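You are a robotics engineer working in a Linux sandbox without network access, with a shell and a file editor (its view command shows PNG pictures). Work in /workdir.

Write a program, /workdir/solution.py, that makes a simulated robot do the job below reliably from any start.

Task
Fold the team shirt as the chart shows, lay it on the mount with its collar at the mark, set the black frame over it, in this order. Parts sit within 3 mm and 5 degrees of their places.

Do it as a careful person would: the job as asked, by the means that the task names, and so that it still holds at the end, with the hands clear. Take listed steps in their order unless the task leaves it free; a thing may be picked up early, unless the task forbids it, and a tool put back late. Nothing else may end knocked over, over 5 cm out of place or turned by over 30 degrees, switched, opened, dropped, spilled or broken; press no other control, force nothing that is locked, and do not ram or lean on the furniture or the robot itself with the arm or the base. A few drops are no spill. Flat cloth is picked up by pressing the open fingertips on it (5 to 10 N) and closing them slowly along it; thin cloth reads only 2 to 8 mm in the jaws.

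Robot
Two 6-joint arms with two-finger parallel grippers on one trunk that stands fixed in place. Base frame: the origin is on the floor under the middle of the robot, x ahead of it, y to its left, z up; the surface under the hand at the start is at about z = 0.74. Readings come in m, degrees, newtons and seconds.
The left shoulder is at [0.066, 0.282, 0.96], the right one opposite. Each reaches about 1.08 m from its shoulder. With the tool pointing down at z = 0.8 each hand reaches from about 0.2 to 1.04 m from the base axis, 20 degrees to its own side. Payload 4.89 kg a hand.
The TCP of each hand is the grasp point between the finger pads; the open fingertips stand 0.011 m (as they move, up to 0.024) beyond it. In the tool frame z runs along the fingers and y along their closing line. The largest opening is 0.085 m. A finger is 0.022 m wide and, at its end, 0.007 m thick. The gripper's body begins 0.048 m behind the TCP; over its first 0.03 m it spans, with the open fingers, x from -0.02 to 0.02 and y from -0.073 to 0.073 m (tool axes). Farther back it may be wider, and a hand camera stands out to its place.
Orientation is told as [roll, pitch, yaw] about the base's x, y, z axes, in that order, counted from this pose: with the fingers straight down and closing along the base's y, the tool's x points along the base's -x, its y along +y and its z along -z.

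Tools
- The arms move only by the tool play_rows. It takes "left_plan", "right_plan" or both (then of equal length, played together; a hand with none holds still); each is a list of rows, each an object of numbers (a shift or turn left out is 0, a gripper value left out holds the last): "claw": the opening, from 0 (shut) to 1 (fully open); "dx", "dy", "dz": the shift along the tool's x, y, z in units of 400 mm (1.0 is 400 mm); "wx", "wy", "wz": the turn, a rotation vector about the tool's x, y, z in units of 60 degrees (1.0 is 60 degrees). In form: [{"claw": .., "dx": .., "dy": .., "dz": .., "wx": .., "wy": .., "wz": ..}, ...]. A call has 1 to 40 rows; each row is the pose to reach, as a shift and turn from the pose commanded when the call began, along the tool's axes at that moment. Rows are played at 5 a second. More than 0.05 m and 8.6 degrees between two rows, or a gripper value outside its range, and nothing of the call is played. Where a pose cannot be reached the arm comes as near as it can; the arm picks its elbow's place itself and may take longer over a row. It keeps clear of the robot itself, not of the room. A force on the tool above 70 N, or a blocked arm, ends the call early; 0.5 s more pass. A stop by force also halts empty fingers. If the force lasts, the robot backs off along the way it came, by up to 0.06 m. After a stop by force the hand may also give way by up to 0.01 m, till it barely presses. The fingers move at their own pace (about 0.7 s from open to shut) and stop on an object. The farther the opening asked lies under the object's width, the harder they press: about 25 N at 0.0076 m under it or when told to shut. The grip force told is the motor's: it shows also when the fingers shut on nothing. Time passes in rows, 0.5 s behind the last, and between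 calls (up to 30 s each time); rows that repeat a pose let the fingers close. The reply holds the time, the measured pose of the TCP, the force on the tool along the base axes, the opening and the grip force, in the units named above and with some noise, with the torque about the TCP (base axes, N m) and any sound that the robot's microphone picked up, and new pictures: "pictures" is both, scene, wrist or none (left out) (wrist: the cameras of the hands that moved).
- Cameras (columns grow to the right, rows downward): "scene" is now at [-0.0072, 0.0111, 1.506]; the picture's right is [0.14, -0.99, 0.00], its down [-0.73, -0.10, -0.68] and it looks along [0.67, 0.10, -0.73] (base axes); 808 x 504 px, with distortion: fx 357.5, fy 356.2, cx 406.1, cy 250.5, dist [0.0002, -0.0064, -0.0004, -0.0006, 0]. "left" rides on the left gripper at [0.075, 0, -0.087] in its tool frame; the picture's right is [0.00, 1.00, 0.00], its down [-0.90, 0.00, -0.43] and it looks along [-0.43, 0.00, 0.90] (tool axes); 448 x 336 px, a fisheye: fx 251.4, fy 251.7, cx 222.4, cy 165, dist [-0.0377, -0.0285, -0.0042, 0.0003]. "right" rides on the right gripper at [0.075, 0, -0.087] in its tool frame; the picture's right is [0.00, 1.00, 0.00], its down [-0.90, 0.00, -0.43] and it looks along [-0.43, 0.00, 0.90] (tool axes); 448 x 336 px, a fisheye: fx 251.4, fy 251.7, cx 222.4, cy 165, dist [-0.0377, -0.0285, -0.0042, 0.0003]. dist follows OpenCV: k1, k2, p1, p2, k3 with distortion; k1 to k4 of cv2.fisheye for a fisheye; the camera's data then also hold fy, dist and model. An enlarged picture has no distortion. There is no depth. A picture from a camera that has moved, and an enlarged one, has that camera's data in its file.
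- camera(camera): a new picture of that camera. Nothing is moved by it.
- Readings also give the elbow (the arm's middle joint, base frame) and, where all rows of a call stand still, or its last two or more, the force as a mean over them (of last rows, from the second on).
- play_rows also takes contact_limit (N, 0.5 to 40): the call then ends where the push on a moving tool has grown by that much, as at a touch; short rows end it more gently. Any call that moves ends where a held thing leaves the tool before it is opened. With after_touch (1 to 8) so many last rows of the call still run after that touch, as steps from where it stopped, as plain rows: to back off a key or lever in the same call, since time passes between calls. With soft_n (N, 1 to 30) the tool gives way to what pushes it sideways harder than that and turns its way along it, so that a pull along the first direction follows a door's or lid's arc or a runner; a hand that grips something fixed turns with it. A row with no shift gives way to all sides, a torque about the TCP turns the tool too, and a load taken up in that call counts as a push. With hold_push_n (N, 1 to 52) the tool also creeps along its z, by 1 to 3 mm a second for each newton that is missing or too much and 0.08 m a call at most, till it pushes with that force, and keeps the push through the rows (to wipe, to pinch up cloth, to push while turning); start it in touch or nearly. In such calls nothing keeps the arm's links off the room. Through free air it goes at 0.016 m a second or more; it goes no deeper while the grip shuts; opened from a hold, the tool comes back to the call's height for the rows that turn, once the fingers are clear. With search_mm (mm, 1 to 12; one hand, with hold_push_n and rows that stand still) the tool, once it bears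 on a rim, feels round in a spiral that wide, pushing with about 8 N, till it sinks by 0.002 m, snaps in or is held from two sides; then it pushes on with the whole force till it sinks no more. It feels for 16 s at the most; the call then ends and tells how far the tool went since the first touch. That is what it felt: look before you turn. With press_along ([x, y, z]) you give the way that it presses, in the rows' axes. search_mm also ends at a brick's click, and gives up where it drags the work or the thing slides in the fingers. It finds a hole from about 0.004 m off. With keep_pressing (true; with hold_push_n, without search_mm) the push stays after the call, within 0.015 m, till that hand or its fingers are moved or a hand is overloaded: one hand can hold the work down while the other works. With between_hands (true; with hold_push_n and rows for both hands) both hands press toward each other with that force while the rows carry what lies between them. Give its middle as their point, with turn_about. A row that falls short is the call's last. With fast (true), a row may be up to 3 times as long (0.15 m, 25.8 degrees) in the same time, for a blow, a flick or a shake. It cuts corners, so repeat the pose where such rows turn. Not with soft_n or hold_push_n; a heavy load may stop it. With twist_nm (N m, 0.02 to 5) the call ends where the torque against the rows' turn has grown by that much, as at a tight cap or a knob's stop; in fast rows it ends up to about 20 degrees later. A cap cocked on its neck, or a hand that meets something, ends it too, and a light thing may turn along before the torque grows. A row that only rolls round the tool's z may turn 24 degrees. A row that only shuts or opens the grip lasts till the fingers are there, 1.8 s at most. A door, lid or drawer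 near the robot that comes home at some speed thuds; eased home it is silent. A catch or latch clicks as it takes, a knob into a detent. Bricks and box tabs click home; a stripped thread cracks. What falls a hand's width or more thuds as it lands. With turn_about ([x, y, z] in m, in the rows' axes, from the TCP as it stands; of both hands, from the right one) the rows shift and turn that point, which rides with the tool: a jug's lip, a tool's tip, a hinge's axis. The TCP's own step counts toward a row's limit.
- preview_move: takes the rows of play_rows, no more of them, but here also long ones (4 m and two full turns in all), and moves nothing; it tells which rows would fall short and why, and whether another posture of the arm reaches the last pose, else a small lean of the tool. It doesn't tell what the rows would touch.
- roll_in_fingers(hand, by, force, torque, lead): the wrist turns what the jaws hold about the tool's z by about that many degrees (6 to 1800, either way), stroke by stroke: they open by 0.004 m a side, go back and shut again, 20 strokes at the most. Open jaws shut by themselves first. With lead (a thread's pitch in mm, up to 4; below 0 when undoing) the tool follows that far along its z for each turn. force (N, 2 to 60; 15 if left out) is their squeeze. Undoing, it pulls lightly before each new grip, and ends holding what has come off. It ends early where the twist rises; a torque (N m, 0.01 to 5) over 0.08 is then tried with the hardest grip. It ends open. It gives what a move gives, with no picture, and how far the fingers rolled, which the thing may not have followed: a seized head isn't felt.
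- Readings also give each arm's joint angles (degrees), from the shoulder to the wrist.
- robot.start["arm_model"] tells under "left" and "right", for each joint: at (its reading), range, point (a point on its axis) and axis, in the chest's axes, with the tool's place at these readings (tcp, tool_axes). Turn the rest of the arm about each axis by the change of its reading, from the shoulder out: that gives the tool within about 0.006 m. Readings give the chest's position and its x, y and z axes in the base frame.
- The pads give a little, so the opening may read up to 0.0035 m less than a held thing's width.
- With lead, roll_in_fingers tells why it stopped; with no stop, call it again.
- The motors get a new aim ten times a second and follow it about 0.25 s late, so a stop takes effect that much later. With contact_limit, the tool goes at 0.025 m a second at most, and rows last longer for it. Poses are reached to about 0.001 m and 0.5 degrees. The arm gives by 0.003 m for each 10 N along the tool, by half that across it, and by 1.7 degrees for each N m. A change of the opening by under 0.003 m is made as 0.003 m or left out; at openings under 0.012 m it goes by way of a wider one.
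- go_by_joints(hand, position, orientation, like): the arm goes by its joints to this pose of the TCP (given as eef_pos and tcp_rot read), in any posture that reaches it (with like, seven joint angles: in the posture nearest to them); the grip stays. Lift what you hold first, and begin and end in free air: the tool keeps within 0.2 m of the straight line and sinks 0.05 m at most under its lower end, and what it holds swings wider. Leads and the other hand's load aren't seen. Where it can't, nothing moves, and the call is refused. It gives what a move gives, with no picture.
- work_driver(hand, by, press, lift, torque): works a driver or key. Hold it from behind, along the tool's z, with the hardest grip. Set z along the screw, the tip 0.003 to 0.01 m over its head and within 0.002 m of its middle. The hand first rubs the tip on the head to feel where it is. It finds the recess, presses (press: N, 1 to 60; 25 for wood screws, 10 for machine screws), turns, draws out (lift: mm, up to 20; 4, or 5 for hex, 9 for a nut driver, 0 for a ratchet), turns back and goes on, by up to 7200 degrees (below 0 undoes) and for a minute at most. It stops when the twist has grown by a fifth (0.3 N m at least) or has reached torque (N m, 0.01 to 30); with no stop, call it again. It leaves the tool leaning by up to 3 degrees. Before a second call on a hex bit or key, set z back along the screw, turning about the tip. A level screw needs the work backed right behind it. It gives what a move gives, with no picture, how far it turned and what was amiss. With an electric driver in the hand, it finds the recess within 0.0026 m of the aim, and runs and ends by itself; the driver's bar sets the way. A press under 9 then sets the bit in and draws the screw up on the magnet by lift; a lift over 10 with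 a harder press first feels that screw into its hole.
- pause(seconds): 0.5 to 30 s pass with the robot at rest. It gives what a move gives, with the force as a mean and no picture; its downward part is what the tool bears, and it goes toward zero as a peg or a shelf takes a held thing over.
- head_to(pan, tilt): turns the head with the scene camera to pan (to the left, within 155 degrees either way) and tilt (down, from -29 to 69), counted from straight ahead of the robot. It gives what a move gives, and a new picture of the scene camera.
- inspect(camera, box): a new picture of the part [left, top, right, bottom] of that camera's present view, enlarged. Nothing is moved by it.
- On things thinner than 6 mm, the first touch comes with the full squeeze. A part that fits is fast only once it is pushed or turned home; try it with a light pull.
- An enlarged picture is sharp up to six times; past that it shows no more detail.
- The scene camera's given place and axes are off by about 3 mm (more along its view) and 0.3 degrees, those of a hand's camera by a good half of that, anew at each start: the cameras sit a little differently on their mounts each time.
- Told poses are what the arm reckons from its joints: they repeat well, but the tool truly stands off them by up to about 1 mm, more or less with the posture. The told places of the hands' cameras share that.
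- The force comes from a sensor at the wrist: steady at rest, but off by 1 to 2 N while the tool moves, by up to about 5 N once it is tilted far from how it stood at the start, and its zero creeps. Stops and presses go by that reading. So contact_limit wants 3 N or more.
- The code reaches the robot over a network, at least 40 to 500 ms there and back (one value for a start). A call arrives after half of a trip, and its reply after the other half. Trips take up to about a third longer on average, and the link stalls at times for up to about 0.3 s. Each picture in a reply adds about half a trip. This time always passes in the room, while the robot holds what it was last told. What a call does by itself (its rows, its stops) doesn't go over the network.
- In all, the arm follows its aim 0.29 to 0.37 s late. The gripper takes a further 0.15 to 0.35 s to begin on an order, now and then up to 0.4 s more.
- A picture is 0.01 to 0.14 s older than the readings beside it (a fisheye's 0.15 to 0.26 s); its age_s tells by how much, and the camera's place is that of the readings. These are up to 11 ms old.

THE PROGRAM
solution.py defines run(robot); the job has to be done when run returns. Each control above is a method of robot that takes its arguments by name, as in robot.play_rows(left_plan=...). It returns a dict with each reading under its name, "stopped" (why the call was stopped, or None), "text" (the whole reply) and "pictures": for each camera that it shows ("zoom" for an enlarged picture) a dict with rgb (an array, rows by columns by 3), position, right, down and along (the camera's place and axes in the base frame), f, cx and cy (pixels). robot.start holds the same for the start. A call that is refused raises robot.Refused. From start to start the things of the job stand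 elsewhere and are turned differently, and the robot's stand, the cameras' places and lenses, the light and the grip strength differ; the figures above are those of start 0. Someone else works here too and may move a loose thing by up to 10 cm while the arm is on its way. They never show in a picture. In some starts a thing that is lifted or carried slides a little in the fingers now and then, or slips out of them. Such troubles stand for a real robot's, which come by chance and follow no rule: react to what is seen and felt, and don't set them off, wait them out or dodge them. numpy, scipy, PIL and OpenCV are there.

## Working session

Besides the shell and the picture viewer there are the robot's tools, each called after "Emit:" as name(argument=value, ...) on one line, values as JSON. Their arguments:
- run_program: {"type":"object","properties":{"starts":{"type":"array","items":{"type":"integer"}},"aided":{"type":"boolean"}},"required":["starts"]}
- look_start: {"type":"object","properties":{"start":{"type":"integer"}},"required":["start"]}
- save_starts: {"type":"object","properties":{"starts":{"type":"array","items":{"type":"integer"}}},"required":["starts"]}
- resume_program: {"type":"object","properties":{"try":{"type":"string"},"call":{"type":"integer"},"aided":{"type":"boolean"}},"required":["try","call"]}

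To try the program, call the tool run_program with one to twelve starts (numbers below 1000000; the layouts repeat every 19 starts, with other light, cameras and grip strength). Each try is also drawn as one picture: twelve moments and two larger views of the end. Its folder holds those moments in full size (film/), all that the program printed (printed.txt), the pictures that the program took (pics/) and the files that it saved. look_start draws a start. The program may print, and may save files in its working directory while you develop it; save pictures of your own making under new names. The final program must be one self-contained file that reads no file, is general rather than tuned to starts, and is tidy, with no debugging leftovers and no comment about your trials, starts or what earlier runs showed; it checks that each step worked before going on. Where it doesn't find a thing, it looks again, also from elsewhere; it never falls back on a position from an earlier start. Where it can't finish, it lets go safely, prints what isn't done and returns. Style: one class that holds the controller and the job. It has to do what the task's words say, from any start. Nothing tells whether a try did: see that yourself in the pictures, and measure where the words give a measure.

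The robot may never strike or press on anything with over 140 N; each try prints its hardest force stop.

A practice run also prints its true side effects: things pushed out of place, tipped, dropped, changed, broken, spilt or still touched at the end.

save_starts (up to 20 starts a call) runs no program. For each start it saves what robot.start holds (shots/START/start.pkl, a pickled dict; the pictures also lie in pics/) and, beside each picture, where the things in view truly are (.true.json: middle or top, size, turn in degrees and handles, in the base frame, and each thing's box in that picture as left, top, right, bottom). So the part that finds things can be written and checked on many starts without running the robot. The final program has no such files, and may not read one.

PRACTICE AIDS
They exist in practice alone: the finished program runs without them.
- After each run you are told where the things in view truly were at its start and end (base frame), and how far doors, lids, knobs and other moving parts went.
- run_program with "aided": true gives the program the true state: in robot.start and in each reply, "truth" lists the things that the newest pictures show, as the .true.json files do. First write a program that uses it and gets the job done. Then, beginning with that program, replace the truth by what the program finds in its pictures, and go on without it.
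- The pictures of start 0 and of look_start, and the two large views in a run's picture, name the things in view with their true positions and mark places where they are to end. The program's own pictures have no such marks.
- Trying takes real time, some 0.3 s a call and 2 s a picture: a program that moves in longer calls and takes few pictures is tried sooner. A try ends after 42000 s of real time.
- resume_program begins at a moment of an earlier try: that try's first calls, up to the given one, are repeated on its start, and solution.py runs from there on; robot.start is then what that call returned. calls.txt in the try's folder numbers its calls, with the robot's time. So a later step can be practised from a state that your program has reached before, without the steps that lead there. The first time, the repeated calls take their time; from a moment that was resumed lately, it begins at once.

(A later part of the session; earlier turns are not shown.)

```bash
cd /workdir && sed -n 1,480p core.py
```

```text
"""Frames a team shirt: folds it by the chart, lays it on the mount, sets the box frame over it."""

from collections import namedtuple
from itertools import product

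import cv2
import numpy as np
from scipy.ndimage import map_coordinates
from scipy.spatial import cKDTree
from scipy.spatial.transform import Rotation

HANDS = ("left", "right")
SIDE = {"left": 1, "right": -1}
UP = np.array([0.0, 0.0, 1.0])
TOOL_DOWN = np.diag([-1.0, 1.0, -1.0])
JAW = 0.085  # largest opening
TIP = 0.024  # shut fingertips beyond the TCP
HALF_FINGER = 0.011
FULL_STRETCH = 0.808  # the most that is asked of upper arm and forearm together
PITCHES = range(-32, 53, 4)  # a negative one lowers the hand's camera
FINGER_ROW = 196  # a hand camera's picture is free of the fingers above this row
PINCH_OPENING = 0.028
PINCH_INSET = 0.011  # from the cloth's edge to the middle of the jaws
BEND = 0.005  # cloth that a crease takes up
HEM_CREASE = 0.207  # from the hem; the pinch itself draws some more cloth over the crease
HEM_MARGIN = 0.015  # from the strip's side to the middle of the jaws
FOLD_GRIP = 0.066  # from the middle of the fold to each hand

# The fold's way over the mount: how far past its middle, how high over it, and how far the fingers point ahead.
LAY = [(0.16, 0.27, 65), (0.16, 0.27, 65), (0.16, 0.215, 65), (0.10, 0.17, 58), (0.0, 0.10, 45),
       (-0.06, 0.05, 35), (-0.09, 0.016, 30)]
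LAY_SWEEP = 0.0

# Half of the flat shirt's outline: u runs from the hem to the collar, v across.
HALF_SHIRT = [(0.0, 0.1665), (0.264, 0.1675), (0.251, 0.205), (0.341, 0.260), (0.409, 0.146),
              (0.440, 0.066), (0.451, 0.055), (0.442, 0.042), (0.436, 0.015)]
SHIRT = np.array(HALF_SHIRT + [(u, -v) for u, v in reversed(HALF_SHIRT)])
HALF_BODY = 0.1665
NECK = 0.436
FOLDED = (0.22, 0.18)  # length and width by the chart

# A box: its size, the heights of its foot and top over the bench, the colour channel that shows
# it best, and whether it is brighter (1) or darker (-1) than what lies round it.
Box = namedtuple("Box", "name length width foot top channel shade")
BOARD = Box("mount", 0.264, 0.224, 0.008, 0.016, 2, 1)
FRAME = Box("frame", 0.292, 0.252, 0.0, 0.08, 0, -1)
WALL = 0.0125
RIMS = {BOARD: Box("mount's base", FRAME.length, FRAME.width, 0.0, BOARD.foot, 2, -1),
        FRAME: Box("frame's opening", FRAME.length - 2 * WALL, FRAME.width - 2 * WALL, FRAME.top, FRAME.top, 0, -1)}
GRIP_HEIGHT = 0.067  # of the fingertips on the frame's wall, just over its glass
CARRY_LIFT = 0.072

# A spot on the cloth's edge, the heading off the cloth there, and its place on that edge (see edge_spot).
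Edge = namedtuple("Edge", "spot outward corner")


# ---------------------------------------------------------------- plane geometry
# A place is (x, y, heading in degrees) in the base frame.

def way(degrees):
    return np.array([np.cos(np.radians(degrees)), np.sin(np.radians(degrees)), 0.0])


def heading(vector):
    return np.degrees(np.arctan2(vector[1], vector[0]))


def wrap(degrees, period=360.0):
    return (degrees + period / 2) % period - period / 2


def to_base(place, points):
    axes = np.array([way(place[2])[:2], way(place[2] + 90)[:2]])
    return np.asarray(place[:2]) + np.asarray(points, float) @ axes


def to_local(place, points):
    axes = np.array([way(place[2])[:2], way(place[2] + 90)[:2]])
    return (np.asarray(points, float)[..., :2] - np.asarray(place[:2])) @ axes.T


def along_outline(corners, step=0.002):
    """Evenly spaced points on a closed polygon, and the normal at each."""
    points, normals = [], []
    for a, b in zip(corners, np.roll(corners, -1, 0)):
        length = np.linalg.norm(b - a)
        count = max(1, int(length / step))
        points.append(a + (b - a) * np.arange(count)[:, None] / count)
        normals.append(np.tile([-(b - a)[1] / length, (b - a)[0] / length], (count, 1)))
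    return np.vstack(points), np.vstack(normals)


def fit_outline(corners, points, place, keep=None):
    """Moves a polygon onto seen edge points. Gives its place and the share of it that was matched."""
    model, normals = along_outline(corners)
    if keep is not None:
        model, normals = model[keep(model)], normals[keep(model)]
    place = np.array(place, float)
    tree = cKDTree(points)
    for scale in np.geomspace(0.04, 0.003, 25):
        distance, nearest = tree.query(to_base(place, model))
        miss = np.sum((to_local(place, points[nearest]) - model) * normals, 1)
        weight = 1 / (1 + (distance / scale) ** 2)
        rows = np.c_[normals, normals[:, 1] * model[:, 0] - normals[:, 0] * model[:, 1]]
        step = np.linalg.lstsq(rows * weight[:, None], miss * weight, rcond=None)[0]
        place = np.r_[to_base(place, step[:2]), place[2] + np.degrees(step[2])]
    return place, np.mean(distance < 0.006)


def corners_of(box):
    return np.array([(1, 1), (1, -1), (-1, -1), (-1, 1)]) * (box.length / 2, box.width / 2)


def fit_box(outline, near_heading):
    """The place, length and width of the narrowest box round an outline."""
    def spread(turn):
        across = to_local((0, 0, turn), outline)[:, 1]
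        return np.percentile(across, 85) - np.percentile(across, 15)

    turn = min(near_heading + np.arange(-20, 20.1, 0.25), key=spread)
    local = to_local((0, 0, turn), outline)
    low, high = local.min(0), local.max(0)
    sides = np.percentile(local[:, 1], (15, 85))
    return np.r_[to_base((0, 0, turn), ((low[0] + high[0]) / 2, sides.mean())), turn], high - low


def fit_line(x, y, tolerance):
    """Slope and offset of the line that most of the points lie on, and their share."""
    best = np.ones(len(x), bool)
    most = 0
    picks = np.linspace(0, len(x) - 1, 14).astype(int)
    for i in picks:
        for j in picks[picks > i]:
            if abs(x[j] - x[i]) > 1e-3:
                near = np.abs(y[i] + (y[j] - y[i]) / (x[j] - x[i]) * (x - x[i]) - y) < tolerance
                if near.sum() > most:
                    best, most = near, near.sum()
    slope, offset = np.polyfit(x[best], y[best], 1)
    return slope, offset, best.mean()


# ---------------------------------------------------------------- pictures

def project(picture, points):
    """Pixel coordinates of points in the base frame."""
    rays = np.asarray(points, float) - picture["position"]
    depth = np.maximum(rays @ picture["along"], 1e-3)
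    x, y = rays @ picture["right"] / depth, rays @ picture["down"] / depth
    r2 = x * x + y * y
    if picture.get("model") == "fisheye":
        k, radius = picture["dist"], np.sqrt(r2) + 1e-9
        angle = np.arctan(radius)
        gain = angle * np.polyval([k[3], k[2], k[1], k[0], 1.0], angle ** 2) / radius
        x, y = x * gain, y * gain
    elif "dist" in picture:
        k1, k2, p1, p2, k3 = picture["dist"]
        gain = np.polyval([k3, k2, k1, 1.0], np.minimum(r2, 3.0))
        x, y = (x * gain + 2 * p1 * x * y + p2 * (r2 + 2 * x * x),
                y * gain + 2 * p2 * x * y + p1 * (r2 + 2 * y * y))
    return np.stack([picture["cx"] + picture["f"] * x, picture["cy"] + picture.get("fy", picture["f"]) * y], -1)


def top_view(picture, place, u_range, v_range, z, step=0.001):
    """The picture redrawn on a level plane (rows along u, columns along v), and each cell's (u, v)."""
    cells = np.stack(np.meshgrid(np.arange(*u_range, step), np.arange(*v_range, step), indexing="ij"), -1)
    pixels = project(picture, np.dstack([to_base(place, cells), np.full(cells.shape[:2], z)])).astype(np.float32)
    return cv2.remap(picture["rgb"], pixels[..., 0], pixels[..., 1], cv2.INTER_LINEAR), cells


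def is_red(rgb):
    r, g, b = np.moveaxis(cv2.GaussianBlur(rgb, (3, 3), 0).astype(np.float32), -1, 0)
    return (r > 45) & (r - g > 0.36 * r) & (g - b < 0.24 * (r - b))


def largest_blob(mask):
    """The largest patch of a mask with its holes filled, and the cells on its edge."""
    mask = cv2.morphologyEx(mask.astype(np.uint8), cv2.MORPH_OPEN, np.ones((3, 3), np.uint8))
    contours = cv2.findContours(mask, cv2.RETR_EXTERNAL, cv2.CHAIN_APPROX_NONE)[0]
    filled = np.zeros_like(mask)
    if not contours:
        return filled > 0, np.zeros((0, 2), int)
    edge = max(contours, key=cv2.contourArea)
    cv2.drawContours(filled, [edge], -1, 1, cv2.FILLED)
    return filled > 0, edge[:, 0, ::-1]


def cloth_outline(picture, z, step=0.0015):
    """Edge points and area of the red cloth on the bench, in the base frame."""
    view, cells = top_view(picture, (0, 0, 0), (0.3, 1.25), (-0.85, 0.75), z, step)
    blob, edge = largest_blob(is_red(view))
    return cells[edge[:, 0], edge[:, 1]], blob.sum() * step ** 2


def fit_shirt(outline, headings, last=None):
    """The place of the shirt's body, whatever its sleeves do, and the share of it that was matched."""
    def body(points):
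        return (points[:, 0] < 0.22) | (np.abs(points[:, 1]) < 0.14)

    guesses = [np.r_[outline.mean(0) - 0.235 * way(turn)[:2], turn] for turn in headings] + [last] * (last is not None)
    return max((fit_outline(SHIRT, outline, guess, body) for guess in guesses), key=lambda fit: fit[1])


def shows_print(picture, neck, z):
    """Whether the chest's print shows below the neck, a place that heads away from the hem."""
    return np.mean(~is_red(top_view(picture, neck, (-0.17, -0.07), (-0.04, 0.04), z)[0])) > 0.08


def find_bench_edge(picture, near, z):
    """The bench's front edge before the point near, as a place that heads away from the robot."""
    view, cells = top_view(picture, (near[0], near[1], 0), (-0.45, 0.1), (-0.3, 0.3), z, 0.002)
    view = cv2.GaussianBlur(view, (3, 3), 0).astype(np.float32)
    warmth = (view[..., 0] - view[..., 2]) / (view.max(-1) + 1)
    lit = view.max(-1) > 50
    grey = np.median(warmth[-130:][(lit & ~is_red(view.astype(np.uint8)))[-130:]])
    top = lit & (np.abs(warmth - grey) < 0.12)
    wood = lit & (warmth > grey + 0.15) & (view[..., 1] - view[..., 2] > 0.3 * (view[..., 0] - view[..., 2]))
    runs = np.cumsum(top, 0)[::-1]
    woods = np.cumsum(wood, 0)[::-1]
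    score = (runs[:-12] - runs[6:-6]) + (woods[6:-6] - woods[12:])
    rows = len(top) - 7 - np.argmax(score >= np.maximum(score.max(0) - 1, 9), 0)
    seen = score.max(0) >= 9
    if seen.sum() < 40:
        return None
    points = cells[rows[seen], np.nonzero(seen)[0]]
    slope, offset, share = fit_line(points[:, 1], points[:, 0], 0.004)
    return np.array([near[0] + offset, near[1], -np.degrees(np.arctan(slope))]) if share > 0.4 else None


def shade_at(picture, points, channel):
    """Log brightness at points in the base frame; NaN where the picture doesn't show them."""
    image = np.log(cv2.GaussianBlur(picture["rgb"][..., channel].astype(np.float32), (3, 3), 0) + 10)
    if picture.get("model") == "fisheye":
        image = image[:FINGER_ROW]
    pixels = project(picture, points)
    return map_coordinates(image, [pixels[..., 1], pixels[..., 0]], order=1, cval=np.nan)


def silhouette(picture, box, centres, turn, z, step):
    """Points on a box's outline as a camera sees it, for each of its centres, and the outward normals."""
    points, normals = (to_base((0, 0, turn), part) for part in along_outline(corners_of(box), step))
    normals *= np.sign(np.sum(points * normals, 1))[:, None]
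    points = np.asarray(centres)[..., None, :] + points
    far = np.sum((points - picture["position"][:2]) * normals, -1) > 0
    return np.concatenate([points, z + np.where(far, box.top, box.foot)[..., None]], -1), np.c_[normals, 0 * normals[:, 0]]


def search_box(picture, outlines, centres, turns, z, gap):
    """Of all these centres and headings, the place where a box's outlines show best."""
    best = (-np.inf, None)
    for turn in turns:
        scores = np.zeros(len(centres))
        for box in outlines:
            points, normals = silhouette(picture, box, centres, turn, z, 0.03)
            inside, outside = shade_at(picture, [points - gap * normals, points + gap * normals], box.channel)
            scores += np.nan_to_num(np.clip(box.shade * (inside - outside), -0.1, 0.3)).mean(1)
        best = max(best, (scores.max(), np.r_[centres[scores.argmax()], turn]), key=lambda found: found[0])
    return best[1]


def refine_box(picture, box, place, z):
    """Fits a box's outline to the edges near a place. Gives its place and the share that was matched."""
    centres = place[:2] + np.mgrid[-0.03:0.031:0.003, -0.03:0.031:0.003].reshape(2, -1).T
    outlines = [box, RIMS[box]] if picture.get("model") == "fisheye" else [box]
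    place = search_box(picture, outlines, centres, place[2] + np.arange(-6, 6.1, 1.5), z, 0.004)
    for reach in (0.007, 0.005):
        points, normals = silhouette(picture, box, place[:2], place[2], z, 0.002)
        offsets = np.arange(-reach, reach, 0.0002)[:, None, None]
        shades = np.exp(shade_at(picture, points + offsets * normals, box.channel))
        falls = np.nan_to_num(box.shade * (shades[:-16] - shades[16:]) / shades.mean(0))
        edges = (points + offsets[falls.argmax(0) + 8, 0] * normals)[falls.max(0) > 0.04, :2]
        if len(edges) < 50:
            return place, 0.0
        place = fit_outline(corners_of(box), edges, place)[0]
    miss = np.abs((np.abs(to_local(place, edges)) - corners_of(box)[0]).max(1))
    return place, np.sum(miss < 0.003) / len(points)


def seen_outline(picture, near, z, radius=0.06):
    """Points on the cloth's edge round a spot, as a hand camera shows them past its fingers."""
    place = (near[0], near[1], 0)
    view, cells = top_view(picture, place, (-radius, radius), (-radius, radius), z)
    points = to_base(place, cells)
    pixels = project(picture, np.dstack([points, np.full(cells.shape[:2], z)]))
    clear = np.all((pixels > 4) & (pixels < (picture["rgb"].shape[1] - 4, FINGER_ROW)), -1)
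    clear = cv2.erode(np.pad(clear[1:-1, 1:-1], 1).astype(np.uint8), np.ones((5, 5), np.uint8)) > 0
    edge = largest_blob(is_red(view))[1]
    edge = edge[clear[edge[:, 0], edge[:, 1]]]
    return points[edge[:, 0], edge[:, 1]]


def edge_spot(outline, near, outward, corner):
    """The point of an edge to pinch, close to near; outward heads off the cloth.

    corner is None for the edge straight ahead, 0 for its outermost peak, or the signed distance
    to keep from the corner that lies to the left (+) or right (-) of that heading.
    """
    place = (near[0], near[1], outward)
    local = to_local(place, outline)
    local = local[np.hypot(*local.T) < 0.045]
    if len(local) < 12:
        raise RuntimeError("the cloth's edge is not where it was seen")
    ahead, across = local.T
    if corner is None:
        shift = 0.0
    elif corner == 0:
        shift = across[ahead > ahead.max() - 0.004].mean()
    else:
        sign = np.sign(corner)
        shift = sign * (sign * across[ahead > ahead.max() - 0.025]).max() - corner
    band = np.abs(across - shift) < 0.005
    if not band.any() or np.hypot(np.percentile(ahead[band], 80), shift) > 0.038:
        raise RuntimeError("the cloth's edge is not where it was seen")
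    return to_base(place, (np.percentile(ahead[band], 80), shift))


# ---------------------------------------------------------------- arm geometry
# A pose is (x, y, z, roll, pitch, yaw) of the TCP.

def axes_of(pose):
    return Rotation.from_euler("xyz", pose[3:], degrees=True).as_matrix() @ TOOL_DOWN


def pose_at(point, angles):
    """The pose that puts the lowest edge of the shut fingertips at a point."""
    axes = axes_of(np.r_[point, angles])
    return np.r_[point - axes @ (-HALF_FINGER * np.clip(4 * axes[2, 0], -1, 1), 0, TIP), angles]


def hinged(yaw, tilt, pitch):
    """The angles of a leaning tool that is tilted about the level line across its jaws."""
    return Rotation.from_euler("ZXY", (yaw, tilt, pitch), degrees=True).as_euler("xyz", degrees=True)


def tip_rise(opening):
    """How far the fingertips draw back as the jaws open."""
    return 0.013 * (opening / JAW) ** 2.4


def shifted(pose, shift):
    return pose + np.r_[shift, 0, 0, 0]


def arm_state(hand, pose):
    """The arm at a pose: how far it is stretched, the heading of its plane, and its wrist's roll."""
    across, _, along = axes_of(pose).T
    wrist = pose[:3] - 0.242 * along - arm_base(hand)
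    swing = heading(wrist) + SIDE[hand] * np.degrees(np.arcsin(min(1, 0.134 / np.hypot(*wrist[:2]))))
    link = np.cross(along, way(swing + 90))
    link /= np.linalg.norm(link)
    end = wrist - 0.1 * link
    roll = np.degrees(np.arctan2(np.cross(link, across) @ along, -link @ across))
    return np.hypot(end @ way(swing), end[2]), swing, roll


def arm_base(hand):
    return np.array([0.06, 0.42 * SIDE[hand], 0.96])


def unwound(hand, pose):
    """The pose with its yaw counted so that the wrist gets there within its range."""
    _, swing, roll = arm_state(hand, pose)
    return np.r_[pose[:5], swing + roll + wrap(pose[5] - swing - roll)]


def can_follow(hand, poses):
    """Whether the arm reaches all the poses, one after another, without its wrist running into its stop."""
    last = None
    for pose in poses:
        stretch, _, roll = arm_state(hand, pose)
        if stretch > FULL_STRETCH or abs(roll) > 171 or last is not None and abs(roll - last) > 180:
            return False
        last = roll
    return True


def leaning(hand, points, yaws):
    """Poses through the points at these yaws that lean about the jaws' closing line as the reach asks.

    The lean stays small, and the tool turns half round only if it must. None if nothing reaches.
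    """
    for half_turn, skew in product((0, 180), (0, -8, 8)):
        turns = np.broadcast_to(yaws, len(points)) + half_turn + skew
        first, last = ([p for p in PITCHES if can_follow(hand, [pose_at(points[i], (0, p, turns[i]))])] for i in (0, -1))
        for ends in sorted(product(first, last), key=lambda ends: np.abs(ends).sum())[:40]:
            poses = [pose_at(point, (0, p, turn)) for point, p, turn in zip(points, np.linspace(*ends, len(points)), turns)]
            if can_follow(hand, poses):
                return poses
    return None


def holding(hand, points, yaws):
    """Poses through the points at these yaws, all with the same lean, the least that reaches; or None."""
    for pitch, half_turn in product(sorted(PITCHES, key=abs)[:-3], (0, 180)):
        poses = [pose_at(point, (0, pitch, yaw + half_turn)) for point, yaw in zip(points, yaws)]
        if can_follow(hand, poses):
            return poses
    return None


def within_reach(hand, pose):
    """The pose, drawn back toward the shoulder as far as the arm needs."""
    while arm_state(hand, pose)[0] > FULL_STRETCH:
        pose = shifted(pose, -0.005 * way(heading(pose[:3] - arm_base(hand))))
    return pose


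def arch(start, end, height, count):
    """Points along a flat arch from start to end."""
    angles = np.linspace(0, np.pi, count)[:, None]
    return start + (end - start) * (1 - np.cos(angles)) / 2 + UP * height * np.sin(angles)


class ShirtFramer:
    """The controller of both arms, and the job."""

    def __init__(self, robot):
        self.robot = robot
        self.now = dict(robot.start)
        self.table = 0.74
        self.scene = None
        self.bench = None
        self.shirt = None
        self.mount = None
        self.mount_home = None

    # ------------------------------------------------------------ moving

    def call(self, control, **arguments):
        reply = getattr(self.robot, control)(**arguments)
        self.now.update(reply)
        return reply

    def pose(self, hand):
        return unwound(hand, np.r_[self.now[hand + "_eef_pos"], self.now[hand + "_tcp_rot"]])

    def width(self, hand):
        return self.now[hand + "_gripper_width"]

    def row(self, hand, pose, opening):
        here = self.pose(hand)
        back = axes_of(here).T
        turn = Rotation.from_matrix(back @ axes_of(pose)).as_rotvec(degrees=True)
        row = dict(zip(("dx", "dy", "dz", "wx", "wy", "wz"), np.r_[back @ (pose - here)[:3] / 0.4, turn / 60].tolist()))
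        return row if opening is None else dict(row, claw=float(opening / JAW))

    def move(self, paths, opening=None, step=0.045, pictures="none", **options):
        """Takes hands through their lists of poses, in step. Tells whether they got to the end."""
        corners = np.array([[self.pose(hand)] + [unwound(hand, pose) for pose in path] for hand, path in paths.items()])
        poses = []
        for start, end in zip(corners.swapaxes(0, 1)[:-1], corners.swapaxes(0, 1)[1:]):
            count = np.ceil(max(np.linalg.norm((end - start)[:, :3], axis=1).max() / step,
                                np.linalg.norm((end - start)[:, 3:], axis=1).max() / 7.0, 1))
            poses += [start + (end - start) * (i + 1) / count for i in range(int(count))]
        for first in range(0, len(poses), 40):
            part = poses[first:first + 40]
            plans = {hand + "_plan": [self.row(hand, pose[i], opening) for pose in part] for i, hand in enumerate(paths)}
            reply = self.call("play_rows", **plans, **options, pictures=pictures if first + 40 >= len(poses) else "none")
            if reply["stopped"] or any(np.linalg.norm((self.pose(hand) - part[-1][i])[:3]) > 0.008
                                       for i, hand in enumerate(paths)):
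                return False
        return True

    def travel(self, goals, opening=None, **options):
        """Goes up clear of the things on the bench, across, and down to the goals."""
        paths = {}
        for hand, goal in goals.items():
            here = self.pose(hand)
            clear = self.table + (0.15 if np.linalg.norm((goal - here)[:2]) > 0.03 else 0.0)
            paths[hand] = [within_reach(hand, shifted(pose, UP * max(0, clear - pose[2]))) for pose in (here, goal)] + [goal]
        if not self.move(paths, opening, **options):
            raise RuntimeError("an arm did not get to its place")

    def grip(self, hands, openings, **options):
        plans = {hand + "_plan": [{"claw": float(opening / JAW)} for opening in openings] for hand in hands}
        return self.call("play_rows", **plans, **options)

    def park(self, yaws):
        """Takes hands out of the head camera's view of the bench."""
        self.travel({hand: np.array([0.4, 0.56 * SIDE[hand], self.table + 0.32, 0, 0, yaw]) for hand, yaw in yaws.items()})
```

```bash
cd /workdir && sed -n 480,982p core.py
```

```text
    def point(self, place, u, v, height=0.0):
        return np.r_[to_base(place, (u, v)), self.table + height]

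    # ------------------------------------------------------------ looking

    def views(self):
        """Pictures of the bench from the head, each from another side, with both arms out of the way."""
        self.park(dict.fromkeys(HANDS, 0))
        for pan in (0, 20, -20):
            self.scene = self.call("head_to", pan=pan, tilt=45)["pictures"]["scene"]
            yield self.scene

    def zoom(self, points):
        pixels = project(self.scene, points)
        low = np.maximum(pixels.min(0), 0)
        high = np.minimum(pixels.max(0), np.array(self.scene["rgb"].shape[1::-1]) - 1)
        return self.call("inspect", camera="scene", box=[int(x) for x in np.r_[low, high]])["pictures"]["zoom"]

    def look_at_cloth(self, height=0.003):
        """The outline of the shirt, seen from the head."""
        for picture in self.views():
            outline, area = cloth_outline(picture, self.table + height)
            if area > 0.02:
                low, high = outline.min(0) - 0.05, outline.max(0) + 0.05
                picture = self.zoom([(x, y, self.table) for x in (low[0], high[0]) for y in (low[1], high[1])])
                return cloth_outline(picture, self.table + height)[0]
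        raise RuntimeError("the shirt is not to be seen")

    def look_for(self, box):
        """The place of the mount or the frame, seen from the head. It heads along its length."""
        centres = to_base(self.bench, np.mgrid[0.05:0.5:0.012, -0.7:0.75:0.012].reshape(2, -1).T)
        turns = self.bench[2] + (np.arange(-90, 90, 5) if box is FRAME else np.arange(-40, 41, 5))
        for picture in self.views():
            place = search_box(picture, [box], centres, turns, self.table, 0.008)
            place, share = refine_box(picture, box, place, self.table)
            if share > 0.4:
                return place
        raise RuntimeError(f"the {box.name} is not to be seen")

    def overhead(self, spot, height):
        """Two pictures from above a spot, from opposite sides so that the camera's own errors cancel."""
        hand, other = HANDS if spot[1] > 0.2 else HANDS[::-1]
        self.park({other: 0})
        pictures = []
        for yaw in sorted((-90, 90), key=lambda yaw: abs(yaw - self.pose(hand)[5])):
            self.travel({hand: within_reach(hand, np.r_[spot[:2], self.table + height + 0.28, 0, 0, yaw])}, JAW)
            pictures.append(self.grip([hand], [JAW], pictures="wrist")["pictures"][hand])
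        return pictures

    def locate(self, box, last=None):
        """A box's exact place. The search begins where it last lay, if that is known."""
        for guess in (last, None):
            guess = self.look_for(box) if guess is None else guess
            places, shares = zip(*(refine_box(picture, box, guess, self.table) for picture in self.overhead(guess, box.top)))
            if min(shares) > 0.55 and np.linalg.norm((places[0] - places[1])[:2]) < 0.02:
                return np.mean(places, 0)
        raise RuntimeError(f"the {box.name} is not where the head sees it")

    def survey(self, height):
        """The exact outline of the partly or wholly folded shirt."""
        middle = self.look_at_cloth(height).mean(0)
        outlines = [seen_outline(picture, middle, self.table + height, 0.3) for picture in self.overhead(middle, height)]
        if min(map(len, outlines)) < 300:
            raise RuntimeError("the shirt is not where the head sees it")
        middle = np.mean([outline.mean(0) for outline in outlines], 0)
        return np.vstack([outline - outline.mean(0) + middle for outline in outlines])

    # ------------------------------------------------------------ handling cloth

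    def pinch(self, edges, poses, height=0.002, opening=PINCH_OPENING, inset=PINCH_INSET):
        """Pinches the cloth at its edges, near the poses planned for that.

        Gives how far each edge truly lay from its spot, or nothing if a hand got no hold.
        """
        yaws = {hand: pose[5] for hand, pose in poses.items()}
        self.park(yaws)
        try:
            self.travel({hand: within_reach(hand, pose_at(np.r_[edge.spot, self.table + 0.055], poses[hand][3:]))
                         for hand, edge in edges.items()}, opening)
            pictures = self.grip(edges, [opening], pictures="wrist")["pictures"]
            shifts, paths = {}, {}
            for hand, edge in edges.items():
                spot = edge_spot(seen_outline(pictures[hand], edge.spot, self.table + height), *edge)
                shifts[hand] = np.r_[spot - edge.spot, 0]
                middle = np.r_[spot, self.table + height] - inset * way(edge.outward)
                paths[hand] = [pose_at(middle + UP * lift, poses[hand][3:]) for lift in (0.03, 0.006)]
            if self.move(paths):
                self.press_and_shut(list(edges), opening)
                if self.holds(edges):
                    return shifts
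            self.let_go(edges)
        except RuntimeError as trouble:
            print(f"No hold on the cloth: {trouble}.")
        self.park(yaws)
        return {}

    def press_and_shut(self, hands, opening):
        """Presses the open fingertips down and shuts them; together, if the hands lean alike."""
        down = {hand: axes_of(self.pose(hand)).T @ -UP for hand in hands}
        alike = np.linalg.norm(down[hands[0]] - down[hands[-1]]) < 0.16
        for group in [hands] if alike else [[hand] for hand in hands]:
            self.grip(group, [opening] * 5 + [0], hold_push_n=7, press_along=np.mean([down[hand] for hand in group], 0).tolist())

    def holds(self, hands):
        return all(0.0008 < self.width(hand) < 0.02 for hand in hands)

    def let_go(self, hands, sweep=0 * UP, opening=PINCH_OPENING):
        """Opens the fingers, and strokes the pinched ends flat on the way out."""
        self.grip(hands, [opening])
        self.move({hand: [within_reach(hand, shifted(self.pose(hand), sweep + lift * UP)) for lift in (0, 0.04)]
                   for hand in hands}, step=0.02)

    def set_down(self):
        """Lowers whatever the hands still hold onto the bench, and lets go of it."""
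        hands = [hand for hand in HANDS if self.holds([hand])]
        if not hands:
            return
        poses = {hand: self.pose(hand) for hand in hands}
        if min(to_local(self.bench, pose)[0] for pose in poses.values()) < -0.02:
            self.move({hand: [within_reach(hand, shifted(pose, 0.4 * way(self.bench[2])))] for hand, pose in poses.items()})
        drop = min(self.pose(hand)[2] for hand in hands) - self.table - TIP - 0.01
        self.move({hand: [shifted(self.pose(hand), -max(drop, 0) * UP)] for hand in hands}, contact_limit=6)
        self.let_go(hands, opening=0.045)

    def fold_course(self, hand, edge, crease, heights, camera, count=9):
        """The poses that carry an edge over a crease, a place that heads toward it; None if out of reach.

        heights are those of the edge, the arch and the landing. The hand's camera goes toward camera.
        """
        u, v = to_local(crease, edge.spot - PINCH_INSET * way(edge.outward)[:2])
        points = arch(self.point(crease, u, v, heights[0]), self.point(crease, BEND - u, v, heights[2]), heights[1], count)
        turns = -2 * wrap(edge.outward - crease[2]) * np.linspace(0, 1, count)
        return leaning(hand, points, camera + 180 + wrap(edge.outward + 90 - camera, 180) + turns)

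    def take(self, edges, courses, **options):
        """Pinches edges at the start of their courses. Gives the courses moved to where the edges lay."""
        shifts = self.pinch(edges, {hand: courses[hand][0] for hand in edges}, **options)
        return {hand: [within_reach(hand, shifted(pose, shift)) for pose in courses[hand][1:]] for hand, shift in shifts.items()}

    def carry(self, paths, **options):
        if not (paths and self.move(paths, 0.0, **options) and self.holds(paths)):
            raise RuntimeError("the hands have no hold")

    def slide(self, spots, place, goal, height):
        """Presses open fingertips on spots (u, v, turn) of the cloth, and draws it from its place to a goal."""
        paths = {hand: holding(hand, [self.point(at, u, v, height - tip_rise(0.08)) for at in (place, goal)],
                               [at[2] + turn for at in (place, goal)]) for hand, (u, v, turn) in spots.items()}
        if not all(paths.values()):
            raise RuntimeError("the cloth lies out of reach")
        self.travel({hand: shifted(path[0], 0.02 * UP) for hand, path in paths.items()}, 0.08)
        for hand, path in paths.items():
            self.move({hand: [shifted(path[0], -0.012 * UP)]}, step=0.01, contact_limit=3)
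        self.move({hand: [self.pose(hand), self.pose(hand) + path[1] - path[0]] for hand, path in paths.items()},
                  step=0.012, hold_push_n=4)
        self.move({hand: [within_reach(hand, shifted(self.pose(hand), 0.06 * UP))] for hand in spots})

    # ------------------------------------------------------------ handling the mount and the frame

    def push_mount(self, goal):
        """Pushes the mount to a place on its left, with both open fingertips against its base."""
        u, v = to_local(self.mount, goal)
        touch = -np.array([u / v, 1]) * (FRAME.width / 2 + HALF_FINGER)
        course = [(self.mount, 0.01, 0.03), (self.mount, 0.01, 0.0025), (goal, 0, 0.0025), (goal, 0.01, 0.03)]
        poses = [pose_at(self.point(at, touch[0], touch[1] - gap, height - tip_rise(0.08)), (0, 0, at[2] + 90))
                 for at, gap, height in course]
        self.travel({"right": poses[0]}, 0.08)
        if self.move({"right": poses[1:2]}, step=0.01, contact_limit=5) and self.move({"right": poses[2:]}, step=0.015):
            self.mount = goal

    def clasp(self, poses):
        """Shuts hands on the frame's walls at these poses, or higher where the frame stands higher."""
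        self.travel({hand: within_reach(hand, shifted(pose, 0.045 * UP)) for hand, pose in poses.items()}, 0.045)
        for hand, pose in poses.items():
            if not self.move({hand: [pose]}, step=0.015, contact_limit=5):
                self.move({hand: [shifted(self.pose(hand), 0.004 * UP)]})
        self.grip(poses, [0.0, 0.0])
        if any(abs(self.width(hand) - WALL) > 0.005 for hand in poses):
            self.unclasp(poses)
            raise RuntimeError("the hands missed the frame's walls")

    def unclasp(self, hands):
        self.grip(hands, [0.045, 0.045])
        self.move({hand: [within_reach(hand, shifted(self.pose(hand), 0.05 * UP))] for hand in hands})

    def drag_frame(self, hand, frame, shifts, rest=0.0):
        """Draws the frame along by the wall that lies ahead, so that it doesn't turn."""
        half = corners_of(FRAME)[0] - WALL / 2
        ahead = to_local((0, 0, frame[2]), shifts[0]) / half
        wall = np.argmax(np.abs(ahead))
        spot = np.clip(ahead / abs(ahead[wall]), -0.7, 0.7)
        spot[wall] = np.sign(ahead[wall])
        points = [self.point(frame, *spot * half, GRIP_HEIGHT + rest) + np.r_[shift, 0] for shift in [(0, 0), *shifts]]
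        poses = holding(hand, points, [wrap(frame[2] + 90 * (1 - wall), 180)] * len(points))
        if poses is None:
            raise RuntimeError("the frame stands out of reach")
        self.clasp({hand: poses[0]})
        self.move({hand: poses[1:]}, step=0.02)
        self.unclasp([hand])

    def frame_courses(self, stations):
        """The poses of both hands on opposite walls of the frame as it passes the stations
        (x, y, heading, lift), with the grips that need the least lean. None if out of reach."""
        end, flank = corners_of(FRAME)[0] - WALL / 2
        choices = []
        for u, v, turn in ((-end, 0.06, 90), (-end, 0.085, 90), (-0.105, flank, 0), (-0.05, flank, 0)):
            courses = {hand: holding(hand, [self.point(at, side * u, side * v, GRIP_HEIGHT + at[3]) for at in stations],
                                     [at[2] + turn for at in stations]) for hand, side in SIDE.items()}
            if all(courses.values()):
                choices.append(courses)
        return min(choices, key=lambda courses: sum(course[0][4] ** 2 for course in courses.values()), default=None)

    def plan_carry(self, frame, goal, rest):
        """Both hands' courses that lift the frame, carry it to a goal and set it down at the height rest."""
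        frame = np.r_[frame[:2], goal[2] - 60 + wrap(frame[2] - goal[2] + 60, 180)]
        return self.frame_courses([np.r_[frame, 0], *np.linspace(np.r_[frame, CARRY_LIFT], np.r_[goal, CARRY_LIFT], 16),
                                   np.r_[goal, rest + 0.025], np.r_[goal, rest]])

    def carry_frame(self, courses):
        """Carries the frame along its courses. If it lands high, it is circled about till it sinks."""
        if courses is None:
            raise RuntimeError("the frame's way is out of reach")
        self.clasp({hand: course[0] for hand, course in courses.items()})
        self.carry({hand: course[1:-1] for hand, course in courses.items()}, step=0.03)
        for radius in (0.003, 0.005, None):
            self.move({hand: [np.r_[self.pose(hand)[:2], course[-1][2] - 0.001, course[-1][3:]]] for hand, course in courses.items()},
                      step=0.002, contact_limit=4)
            high = np.mean([self.pose(hand)[2] - course[-1][2] for hand, course in courses.items()])
            if radius is None or not 0.002 < high < 0.011 or not self.holds(HANDS):
                break
            circle = [radius * way(turn) for turn in range(0, 361, 45)] + [0 * UP]
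            self.move({hand: [shifted(self.pose(hand), shift - 0.001 * UP) for shift in circle] for hand in HANDS}, step=0.002)
        self.unclasp(HANDS)

    def frame_is_down(self, frame):
        """Feels over two opposite corners whether a wall rides on the mount's board."""
        for side in (1, -1):
            corner = side * (corners_of(FRAME)[0] - WALL / 2)
            poses = holding("right", [self.point(frame, *corner, BOARD.foot + FRAME.top + gap) for gap in (0.025, 0.003)], (0, 0))
            self.travel({"right": poses[0]}, 0.0)
            if not self.move({"right": poses[1:] * 2}, step=0.004, contact_limit=3):
                return False
        return True

    # ------------------------------------------------------------ the job
    # Each step looks first. It gives True if it finds its work done; else it acts, and is called again.

    def find_room(self):
        """Sets the bench's origin on its edge, before the free room between the mount and the frame."""
        middle = self.look_at_cloth().mean(0)
        edges = (find_bench_edge(picture, middle, self.table) for picture in self.views())
        self.bench = next((edge for edge in edges if edge is not None), None)
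        if self.bench is None:
            raise RuntimeError("the bench's edge is not to be seen")
        right = to_local(self.bench, to_base(self.look_for(BOARD), corners_of(FRAME)))[:, 1].max() + 0.28
        left = to_local(self.bench, to_base(self.look_for(FRAME), corners_of(FRAME)))[:, 1].min() - 0.31
        wish = -to_base(self.bench, (0.4, 0))[1]
        self.bench[:2] = to_base(self.bench, (0, np.clip(wish, right, max(left, right))))
        return True

    def find_shirt(self, turns):
        """Finds the spread shirt, its collar turned about so from the bench's heading. Gives its outline."""
        outline = self.look_at_cloth()
        self.shirt, share = fit_shirt(outline, self.bench[2] + np.array(turns), self.shirt)
        if share < 0.2:
            raise RuntimeError("the shirt lies crumpled")
        return outline

    def turn_face_down(self):
        """Lifts the shirt by its hem and draws it back over the bench's edge, collar last."""
        self.find_shirt((0, 180))
        if not shows_print(self.scene, np.r_[to_base(self.shirt, (NECK, 0)), self.shirt[2]], self.table):
            return True
        edges = {hand: Edge(to_base(self.shirt, (0, side * (HALF_BODY - 0.013))), self.shirt[2] + 180, -side * 0.013)
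                 for hand, side in SIDE.items()}
        shifts = self.pinch(edges, {hand: np.r_[0, 0, 0, 0, 0, self.shirt[2] - side * 90] for hand, side in SIDE.items()})
        if not shifts:
            raise RuntimeError("the hands got no hold on the hem")
        half = np.linalg.norm((self.pose("left") - self.pose("right"))[:2]) / 2 + 0.002
        end = 0.425 - np.clip(self.bench[0] - 0.49, 0, 0.06)
        course = [(-0.10, 0.42), (-0.08, 0.16), (0.08, 0.06), (0.25, 0.045), (end - 0.015, 0.025), (end, 0.009)]
        paths = {}
        for hand, side in SIDE.items():
            paths[hand] = [shifted(self.pose(hand), 0.04 * UP)]
            for u, height in course:
                point = self.point(self.bench, u, side * half, height) + np.mean(list(shifts.values()), 0)
                leans = sorted(product(side * np.arange(8 if u > 0.3 else 0, 49, 4), range(-16, 17, 8)), key=np.linalg.norm)
                poses = [pose_at(point, (*lean, self.bench[2] - side * 90)) for lean in leans]
                paths[hand].append(next((pose for pose in poses if can_follow(hand, [pose])), within_reach(hand, poses[-1])))
        self.shirt = None
        self.carry(paths)
        self.let_go(HANDS, 0.02 * way(self.bench[2]))
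        return False

    def spread_sleeves(self):
        """Strokes the sleeves outward, and once more from farther in where one stays folded."""
        for groups, start, low in (([HANDS], 0.11, 0.009), ([[hand] for hand in HANDS], 0.045, 0.006)):
            outline = self.find_shirt([180])
            across = to_local(self.shirt, outline)[:, 1]
            stroke = [(0.335, start, 0.04), (0.335, start, low), (0.32, 0.19, 0.01), (0.305, 0.245, 0.026), (0.305, 0.245, 0.11)]
            for hands in groups:
                if all((-SIDE[hand] * across).max() > 0.225 for hand in hands):
                    continue
                paths = {hand: leaning(hand, [self.point(self.shirt, u, -SIDE[hand] * v, height - tip_rise(0.04))
                                              for u, v, height in stroke], self.shirt[2] + SIDE[hand] * 90) for hand in hands}
                self.travel({hand: path[0] for hand, path in paths.items()}, 0.04)
                self.move({hand: path[1:] for hand, path in paths.items()}, step=0.025)
                self.park(dict.fromkeys(hands, 0))
        return True

    def fold_side(self, side, outline, crease):
        """Folds in what lies beyond a crease. One hand first lifts the sleeve out of the other arm's way to the hem."""
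        out, along = (to_local(crease, outline) * (1, -side)).T
        edges = {}
        for part, half, bias, aim in (("sleeve", along < 0, -0.2, (crease[2] + side * 13, 0)),
                                      ("hem", along > 0.1, 1.0, (crease[2], -side * 0.013))):
            if np.any(half & (out > 0.03)):
                edges[part] = Edge(edge_spot(outline, outline[half][np.argmax((out + bias * along)[half])], *aim), *aim)
        if not edges:
            return True
        shapes = {"sleeve": ((0.002, 0.06, 0.015 if side > 0 else 0.024), self.bench[2] + 180, 13),
                  "hem": ((0.002, 0.045, 0.014), self.bench[2] + 180, 8)}
        for far, near in (HANDS[::side], HANDS[::-side]):
            hands = {"sleeve": near, "hem": far}
            courses = {hands[part]: self.fold_course(hands[part], edge, crease, *shapes[part]) for part, edge in edges.items()}
            if all(courses.values()):
                break
        else:
            raise RuntimeError("the cloth lies out of reach")
        paths = {}
        if "sleeve" in edges:
            paths = self.take({near: edges["sleeve"]}, courses)
            self.carry({hand: path[:5] for hand, path in paths.items()})
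            del paths[near][:5]
        if "hem" in edges:
            paths.update(self.take({far: edges["hem"]}, courses) or self.take({far: edges["hem"]}, courses))
        self.carry(paths)
        self.let_go(paths, -0.02 * way(crease[2]))
        return False

    def fold_left_side(self):
        outline = self.find_shirt([180])
        return self.fold_side(1, outline, np.r_[to_base(self.shirt, (0.22, -FOLDED[1] / 2)), self.shirt[2] - 90])

    def fold_right_side(self):
        """The second crease runs parallel to the first, at the chart's width."""
        outline = self.look_at_cloth()
        if fit_box(outline, self.bench[2])[1][1] < FOLDED[1] + 0.03:
            return True
        shirt, _ = fit_shirt(outline, [self.shirt[2]], self.shirt)
        local = to_local(shirt, outline)
        folded = local[(local[:, 1] < local[:, 1].min() + 0.04) & (np.abs(local[:, 0] - 0.21) < 0.17)]
        slope, offset, _ = fit_line(folded[:, 0] - 0.22, folded[:, 1], 0.004)
        crease = np.r_[to_base(shirt, (0.22, offset + FOLDED[1])), shirt[2] + 90 + np.degrees(np.arctan(slope))]
        return self.fold_side(-1, outline, crease)

    def plan_hem_fold(self, outline, strip, slants):
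        """The hem's corners and the courses that take them to the collar; None if out of reach."""
        local = to_local(strip, outline)
        for slant in slants:
            edges = {}
            for hand, side in SIDE.items():
                aim = (strip[2] + side * slant, side * HEM_MARGIN if slant < 30 else 0)
                edges[hand] = Edge(edge_spot(outline, outline[np.argmax(local[:, 0] + side * local[:, 1])], *aim), *aim)
            crease = np.r_[np.mean([edge.spot for edge in edges.values()], 0) - HEM_CREASE * way(strip[2])[:2], strip[2]]
            courses = {hand: self.fold_course(hand, edges[hand], crease, (0.004, 0.11, 0.022), strip[2] + side * 90)
                       for hand, side in SIDE.items()}
            if all(course and course[0][4] <= 0 for course in courses.values()):
                return edges, courses
        return None

    def fold_hem(self):
        """Folds the hem up to the collar. A strip that lies too far aside is first drawn toward the middle."""
        outline = self.survey(0.008)
        strip, size = fit_box(outline, self.bench[2])
        if size[0] < FOLDED[0] + 0.05:
            return True
        if size[0] < 0.36:
            raise RuntimeError("the hem lies folded half way")
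        aside = to_local(self.bench, strip)[1]
        across = np.clip(aside - to_base(strip, (0.22, 0))[1], -0.15, 0.15) - aside
        plan = self.plan_hem_fold(outline, strip, (0, 15) if abs(across) > 0.04 else (0, 15, 30, 45))
        if plan is None:
            far, near = HANDS if across < 0 else HANDS[::-1]
            self.slide({far: (0.12, 0, 0), near: (-0.1, 0, 0)}, strip, np.r_[to_base(strip, (0, across)), strip[2]], 0.01)
        else:
            self.carry(self.take(*plan, height=0.006))
            self.let_go(HANDS, -0.02 * way(strip[2]))
        return False

    def lay_course(self, hand, mount, most_lean):
        """The poses with which a hand lays the shirt on the field; None if out of reach."""
        side, course = SIDE[hand], []
        for u, height, tilt in LAY:
            point = self.point(mount, u, side * (FOLD_GRIP + 0.002), BOARD.top + height)
            poses = (pose_at(point, hinged(mount[2] - side * 90, side * tilt, -lean)) for lean in range(0, most_lean + 1, 4))
            course.append(next((pose for pose in poses if can_follow(hand, [pose])), None))
        return None if any(pose is None for pose in course) else course

    def place_in_reach(self, room):
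        """The nearest place of the mount, within the room on its left, where both hands reach over it with ease."""
        slack = max(to_local(self.bench, self.mount)[0] - FRAME.length / 2 - 0.015, 0)
        places = [np.r_[to_base(self.mount, (-min(0.17 * across, slack), across)), self.mount[2]]
                  for across in np.arange(0, max(room, 0.01), 0.01)]
        for i, place in enumerate(places):
            if self.lay_course("left", place, 24) and self.frame_courses([np.r_[place, CARRY_LIFT]]):
                return places[:i + 3][-1] if i else place
        return places[-1]

    def turn_onto_mount(self):
        """Lifts the folded shirt by its fold and lays it on the field, collar end first, which turns it over."""
        self.mount = self.locate(BOARD, self.mount)
        outline = self.survey(0.012)
        packet, size = fit_box(outline, self.bench[2])
        if np.linalg.norm((packet - self.mount)[:2]) < 0.12:
            return True
        goal = self.place_in_reach(to_local(self.mount, outline)[:, 1].min() - FRAME.width / 2 - 0.015)
        if np.linalg.norm((goal - self.mount)[:2]) > 0.015:
            self.mount_home = self.mount if self.mount_home is None else self.mount_home
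            self.push_mount(goal)
            return False
        courses = {hand: self.lay_course(hand, self.mount, 36) for hand in HANDS}
        if not all(courses.values()):
            raise RuntimeError("there is no room to bring the mount within reach")
        edges = {hand: Edge(edge_spot(outline, to_base(packet, (size[0] / 2, side * FOLD_GRIP)), packet[2], None), packet[2], None)
                 for hand, side in SIDE.items()}
        poses = {hand: np.r_[0, 0, 0, 0, 0, packet[2] - side * 90] for hand, side in SIDE.items()}
        rise = [-back * way(packet[2]) + height * UP for back, height in ((0.01, 0.04), (0.065, 0.15), (0.125, 0.27))]
        self.carry({hand: [shifted(self.pose(hand), shift) for shift in rise] + courses[hand]
                    for hand in self.pinch(edges, poses, 0.008, 0.036, 0.015)}, step=0.035)
        self.let_go(HANDS, -LAY_SWEEP * way(self.mount[2]), 0.05)
        return False

    def square_on_field(self):
        """Draws the folded shirt to the middle of the field if it lies off it."""
        self.mount = self.locate(BOARD, self.mount)
        packet, size = fit_box(self.survey(BOARD.top + 0.012), self.mount[2])
        print("PACKET", to_local(self.mount, packet), packet[2] - self.mount[2], size)
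        return True

    def set_frame(self):
        """Draws the frame up beside the mount, and from there lifts it over the shirt with both hands."""
        frame = self.locate(FRAME)
        apart = np.linalg.norm((frame - self.mount)[:2])
        if apart < 0.01 and self.frame_is_down(frame):
            return True
        across = max(0.02 - to_base(self.bench, (0.19, 0))[1], to_local(self.bench, self.mount)[1] + 0.37)
        beside = np.r_[to_base(self.bench, (0.19, across)), self.mount[2]]
        if apart < 0.28:
            self.carry_frame(self.plan_carry(frame, beside, 0.0))
        elif np.linalg.norm((beside - frame)[:2]) > 0.06:
            self.drag_frame("left", frame, [(beside - frame)[:2]])
        else:
            self.mount = self.locate(BOARD, self.mount)
            self.carry_frame(self.plan_carry(frame, self.mount, BOARD.foot) or self.plan_carry(frame, beside, 0.0))
        return False

    def put_mount_back(self):
        """Draws the framed mount back to where it was found, and eases the frame off the board's edge."""
        if self.mount_home is None:
            return True
        frame = self.locate(FRAME)
        shift = (self.mount_home - frame)[:2]
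        distance = np.linalg.norm(shift)
        if distance < 0.008:
            return self.frame_is_down(frame)
        self.drag_frame("right", frame, [shift * (1 + 0.003 / distance)] * 3 + [shift], BOARD.foot)
        return False

    def attempt(self, step, tries):
        """Repeats a step till it finds its work done. Gives what stands in the way, or None."""
        trouble = "it still doesn't look right"
        for _ in range(tries):
            try:
                if step():
                    return None
            except (RuntimeError, self.robot.Refused) as error:
                trouble = error
                print(f"Trying again: {error}.")
                self.set_down()
        return trouble

    def work(self):
        steps = [("find room to work", self.find_room, 3),
                 ("spread the shirt face down", self.turn_face_down, 5),
                 ("spread its sleeves", self.spread_sleeves, 2),
                 ("fold the left side in", self.fold_left_side, 5),
                 ("fold the right side in", self.fold_right_side, 5),
                 ("fold the hem up", self.fold_hem, 6),
                 ("turn the shirt over onto the mount", self.turn_onto_mount, 6),
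                 ("square it on the field", self.square_on_field, 4),
                 ("set the frame over it", self.set_frame, 10),
                 ("leave the mount in its place", self.put_mount_back, 4)]
        for done, (_, step, tries) in enumerate(steps):
            trouble = self.attempt(step, tries)
            if trouble is not None:
                print(f"Stopped because {trouble}. Not done: {'; '.join(name for name, _, _ in steps[done:])}.")
                break
        self.park(dict.fromkeys(HANDS, 0))


def run(robot):
    ShirtFramer(robot).work()
```

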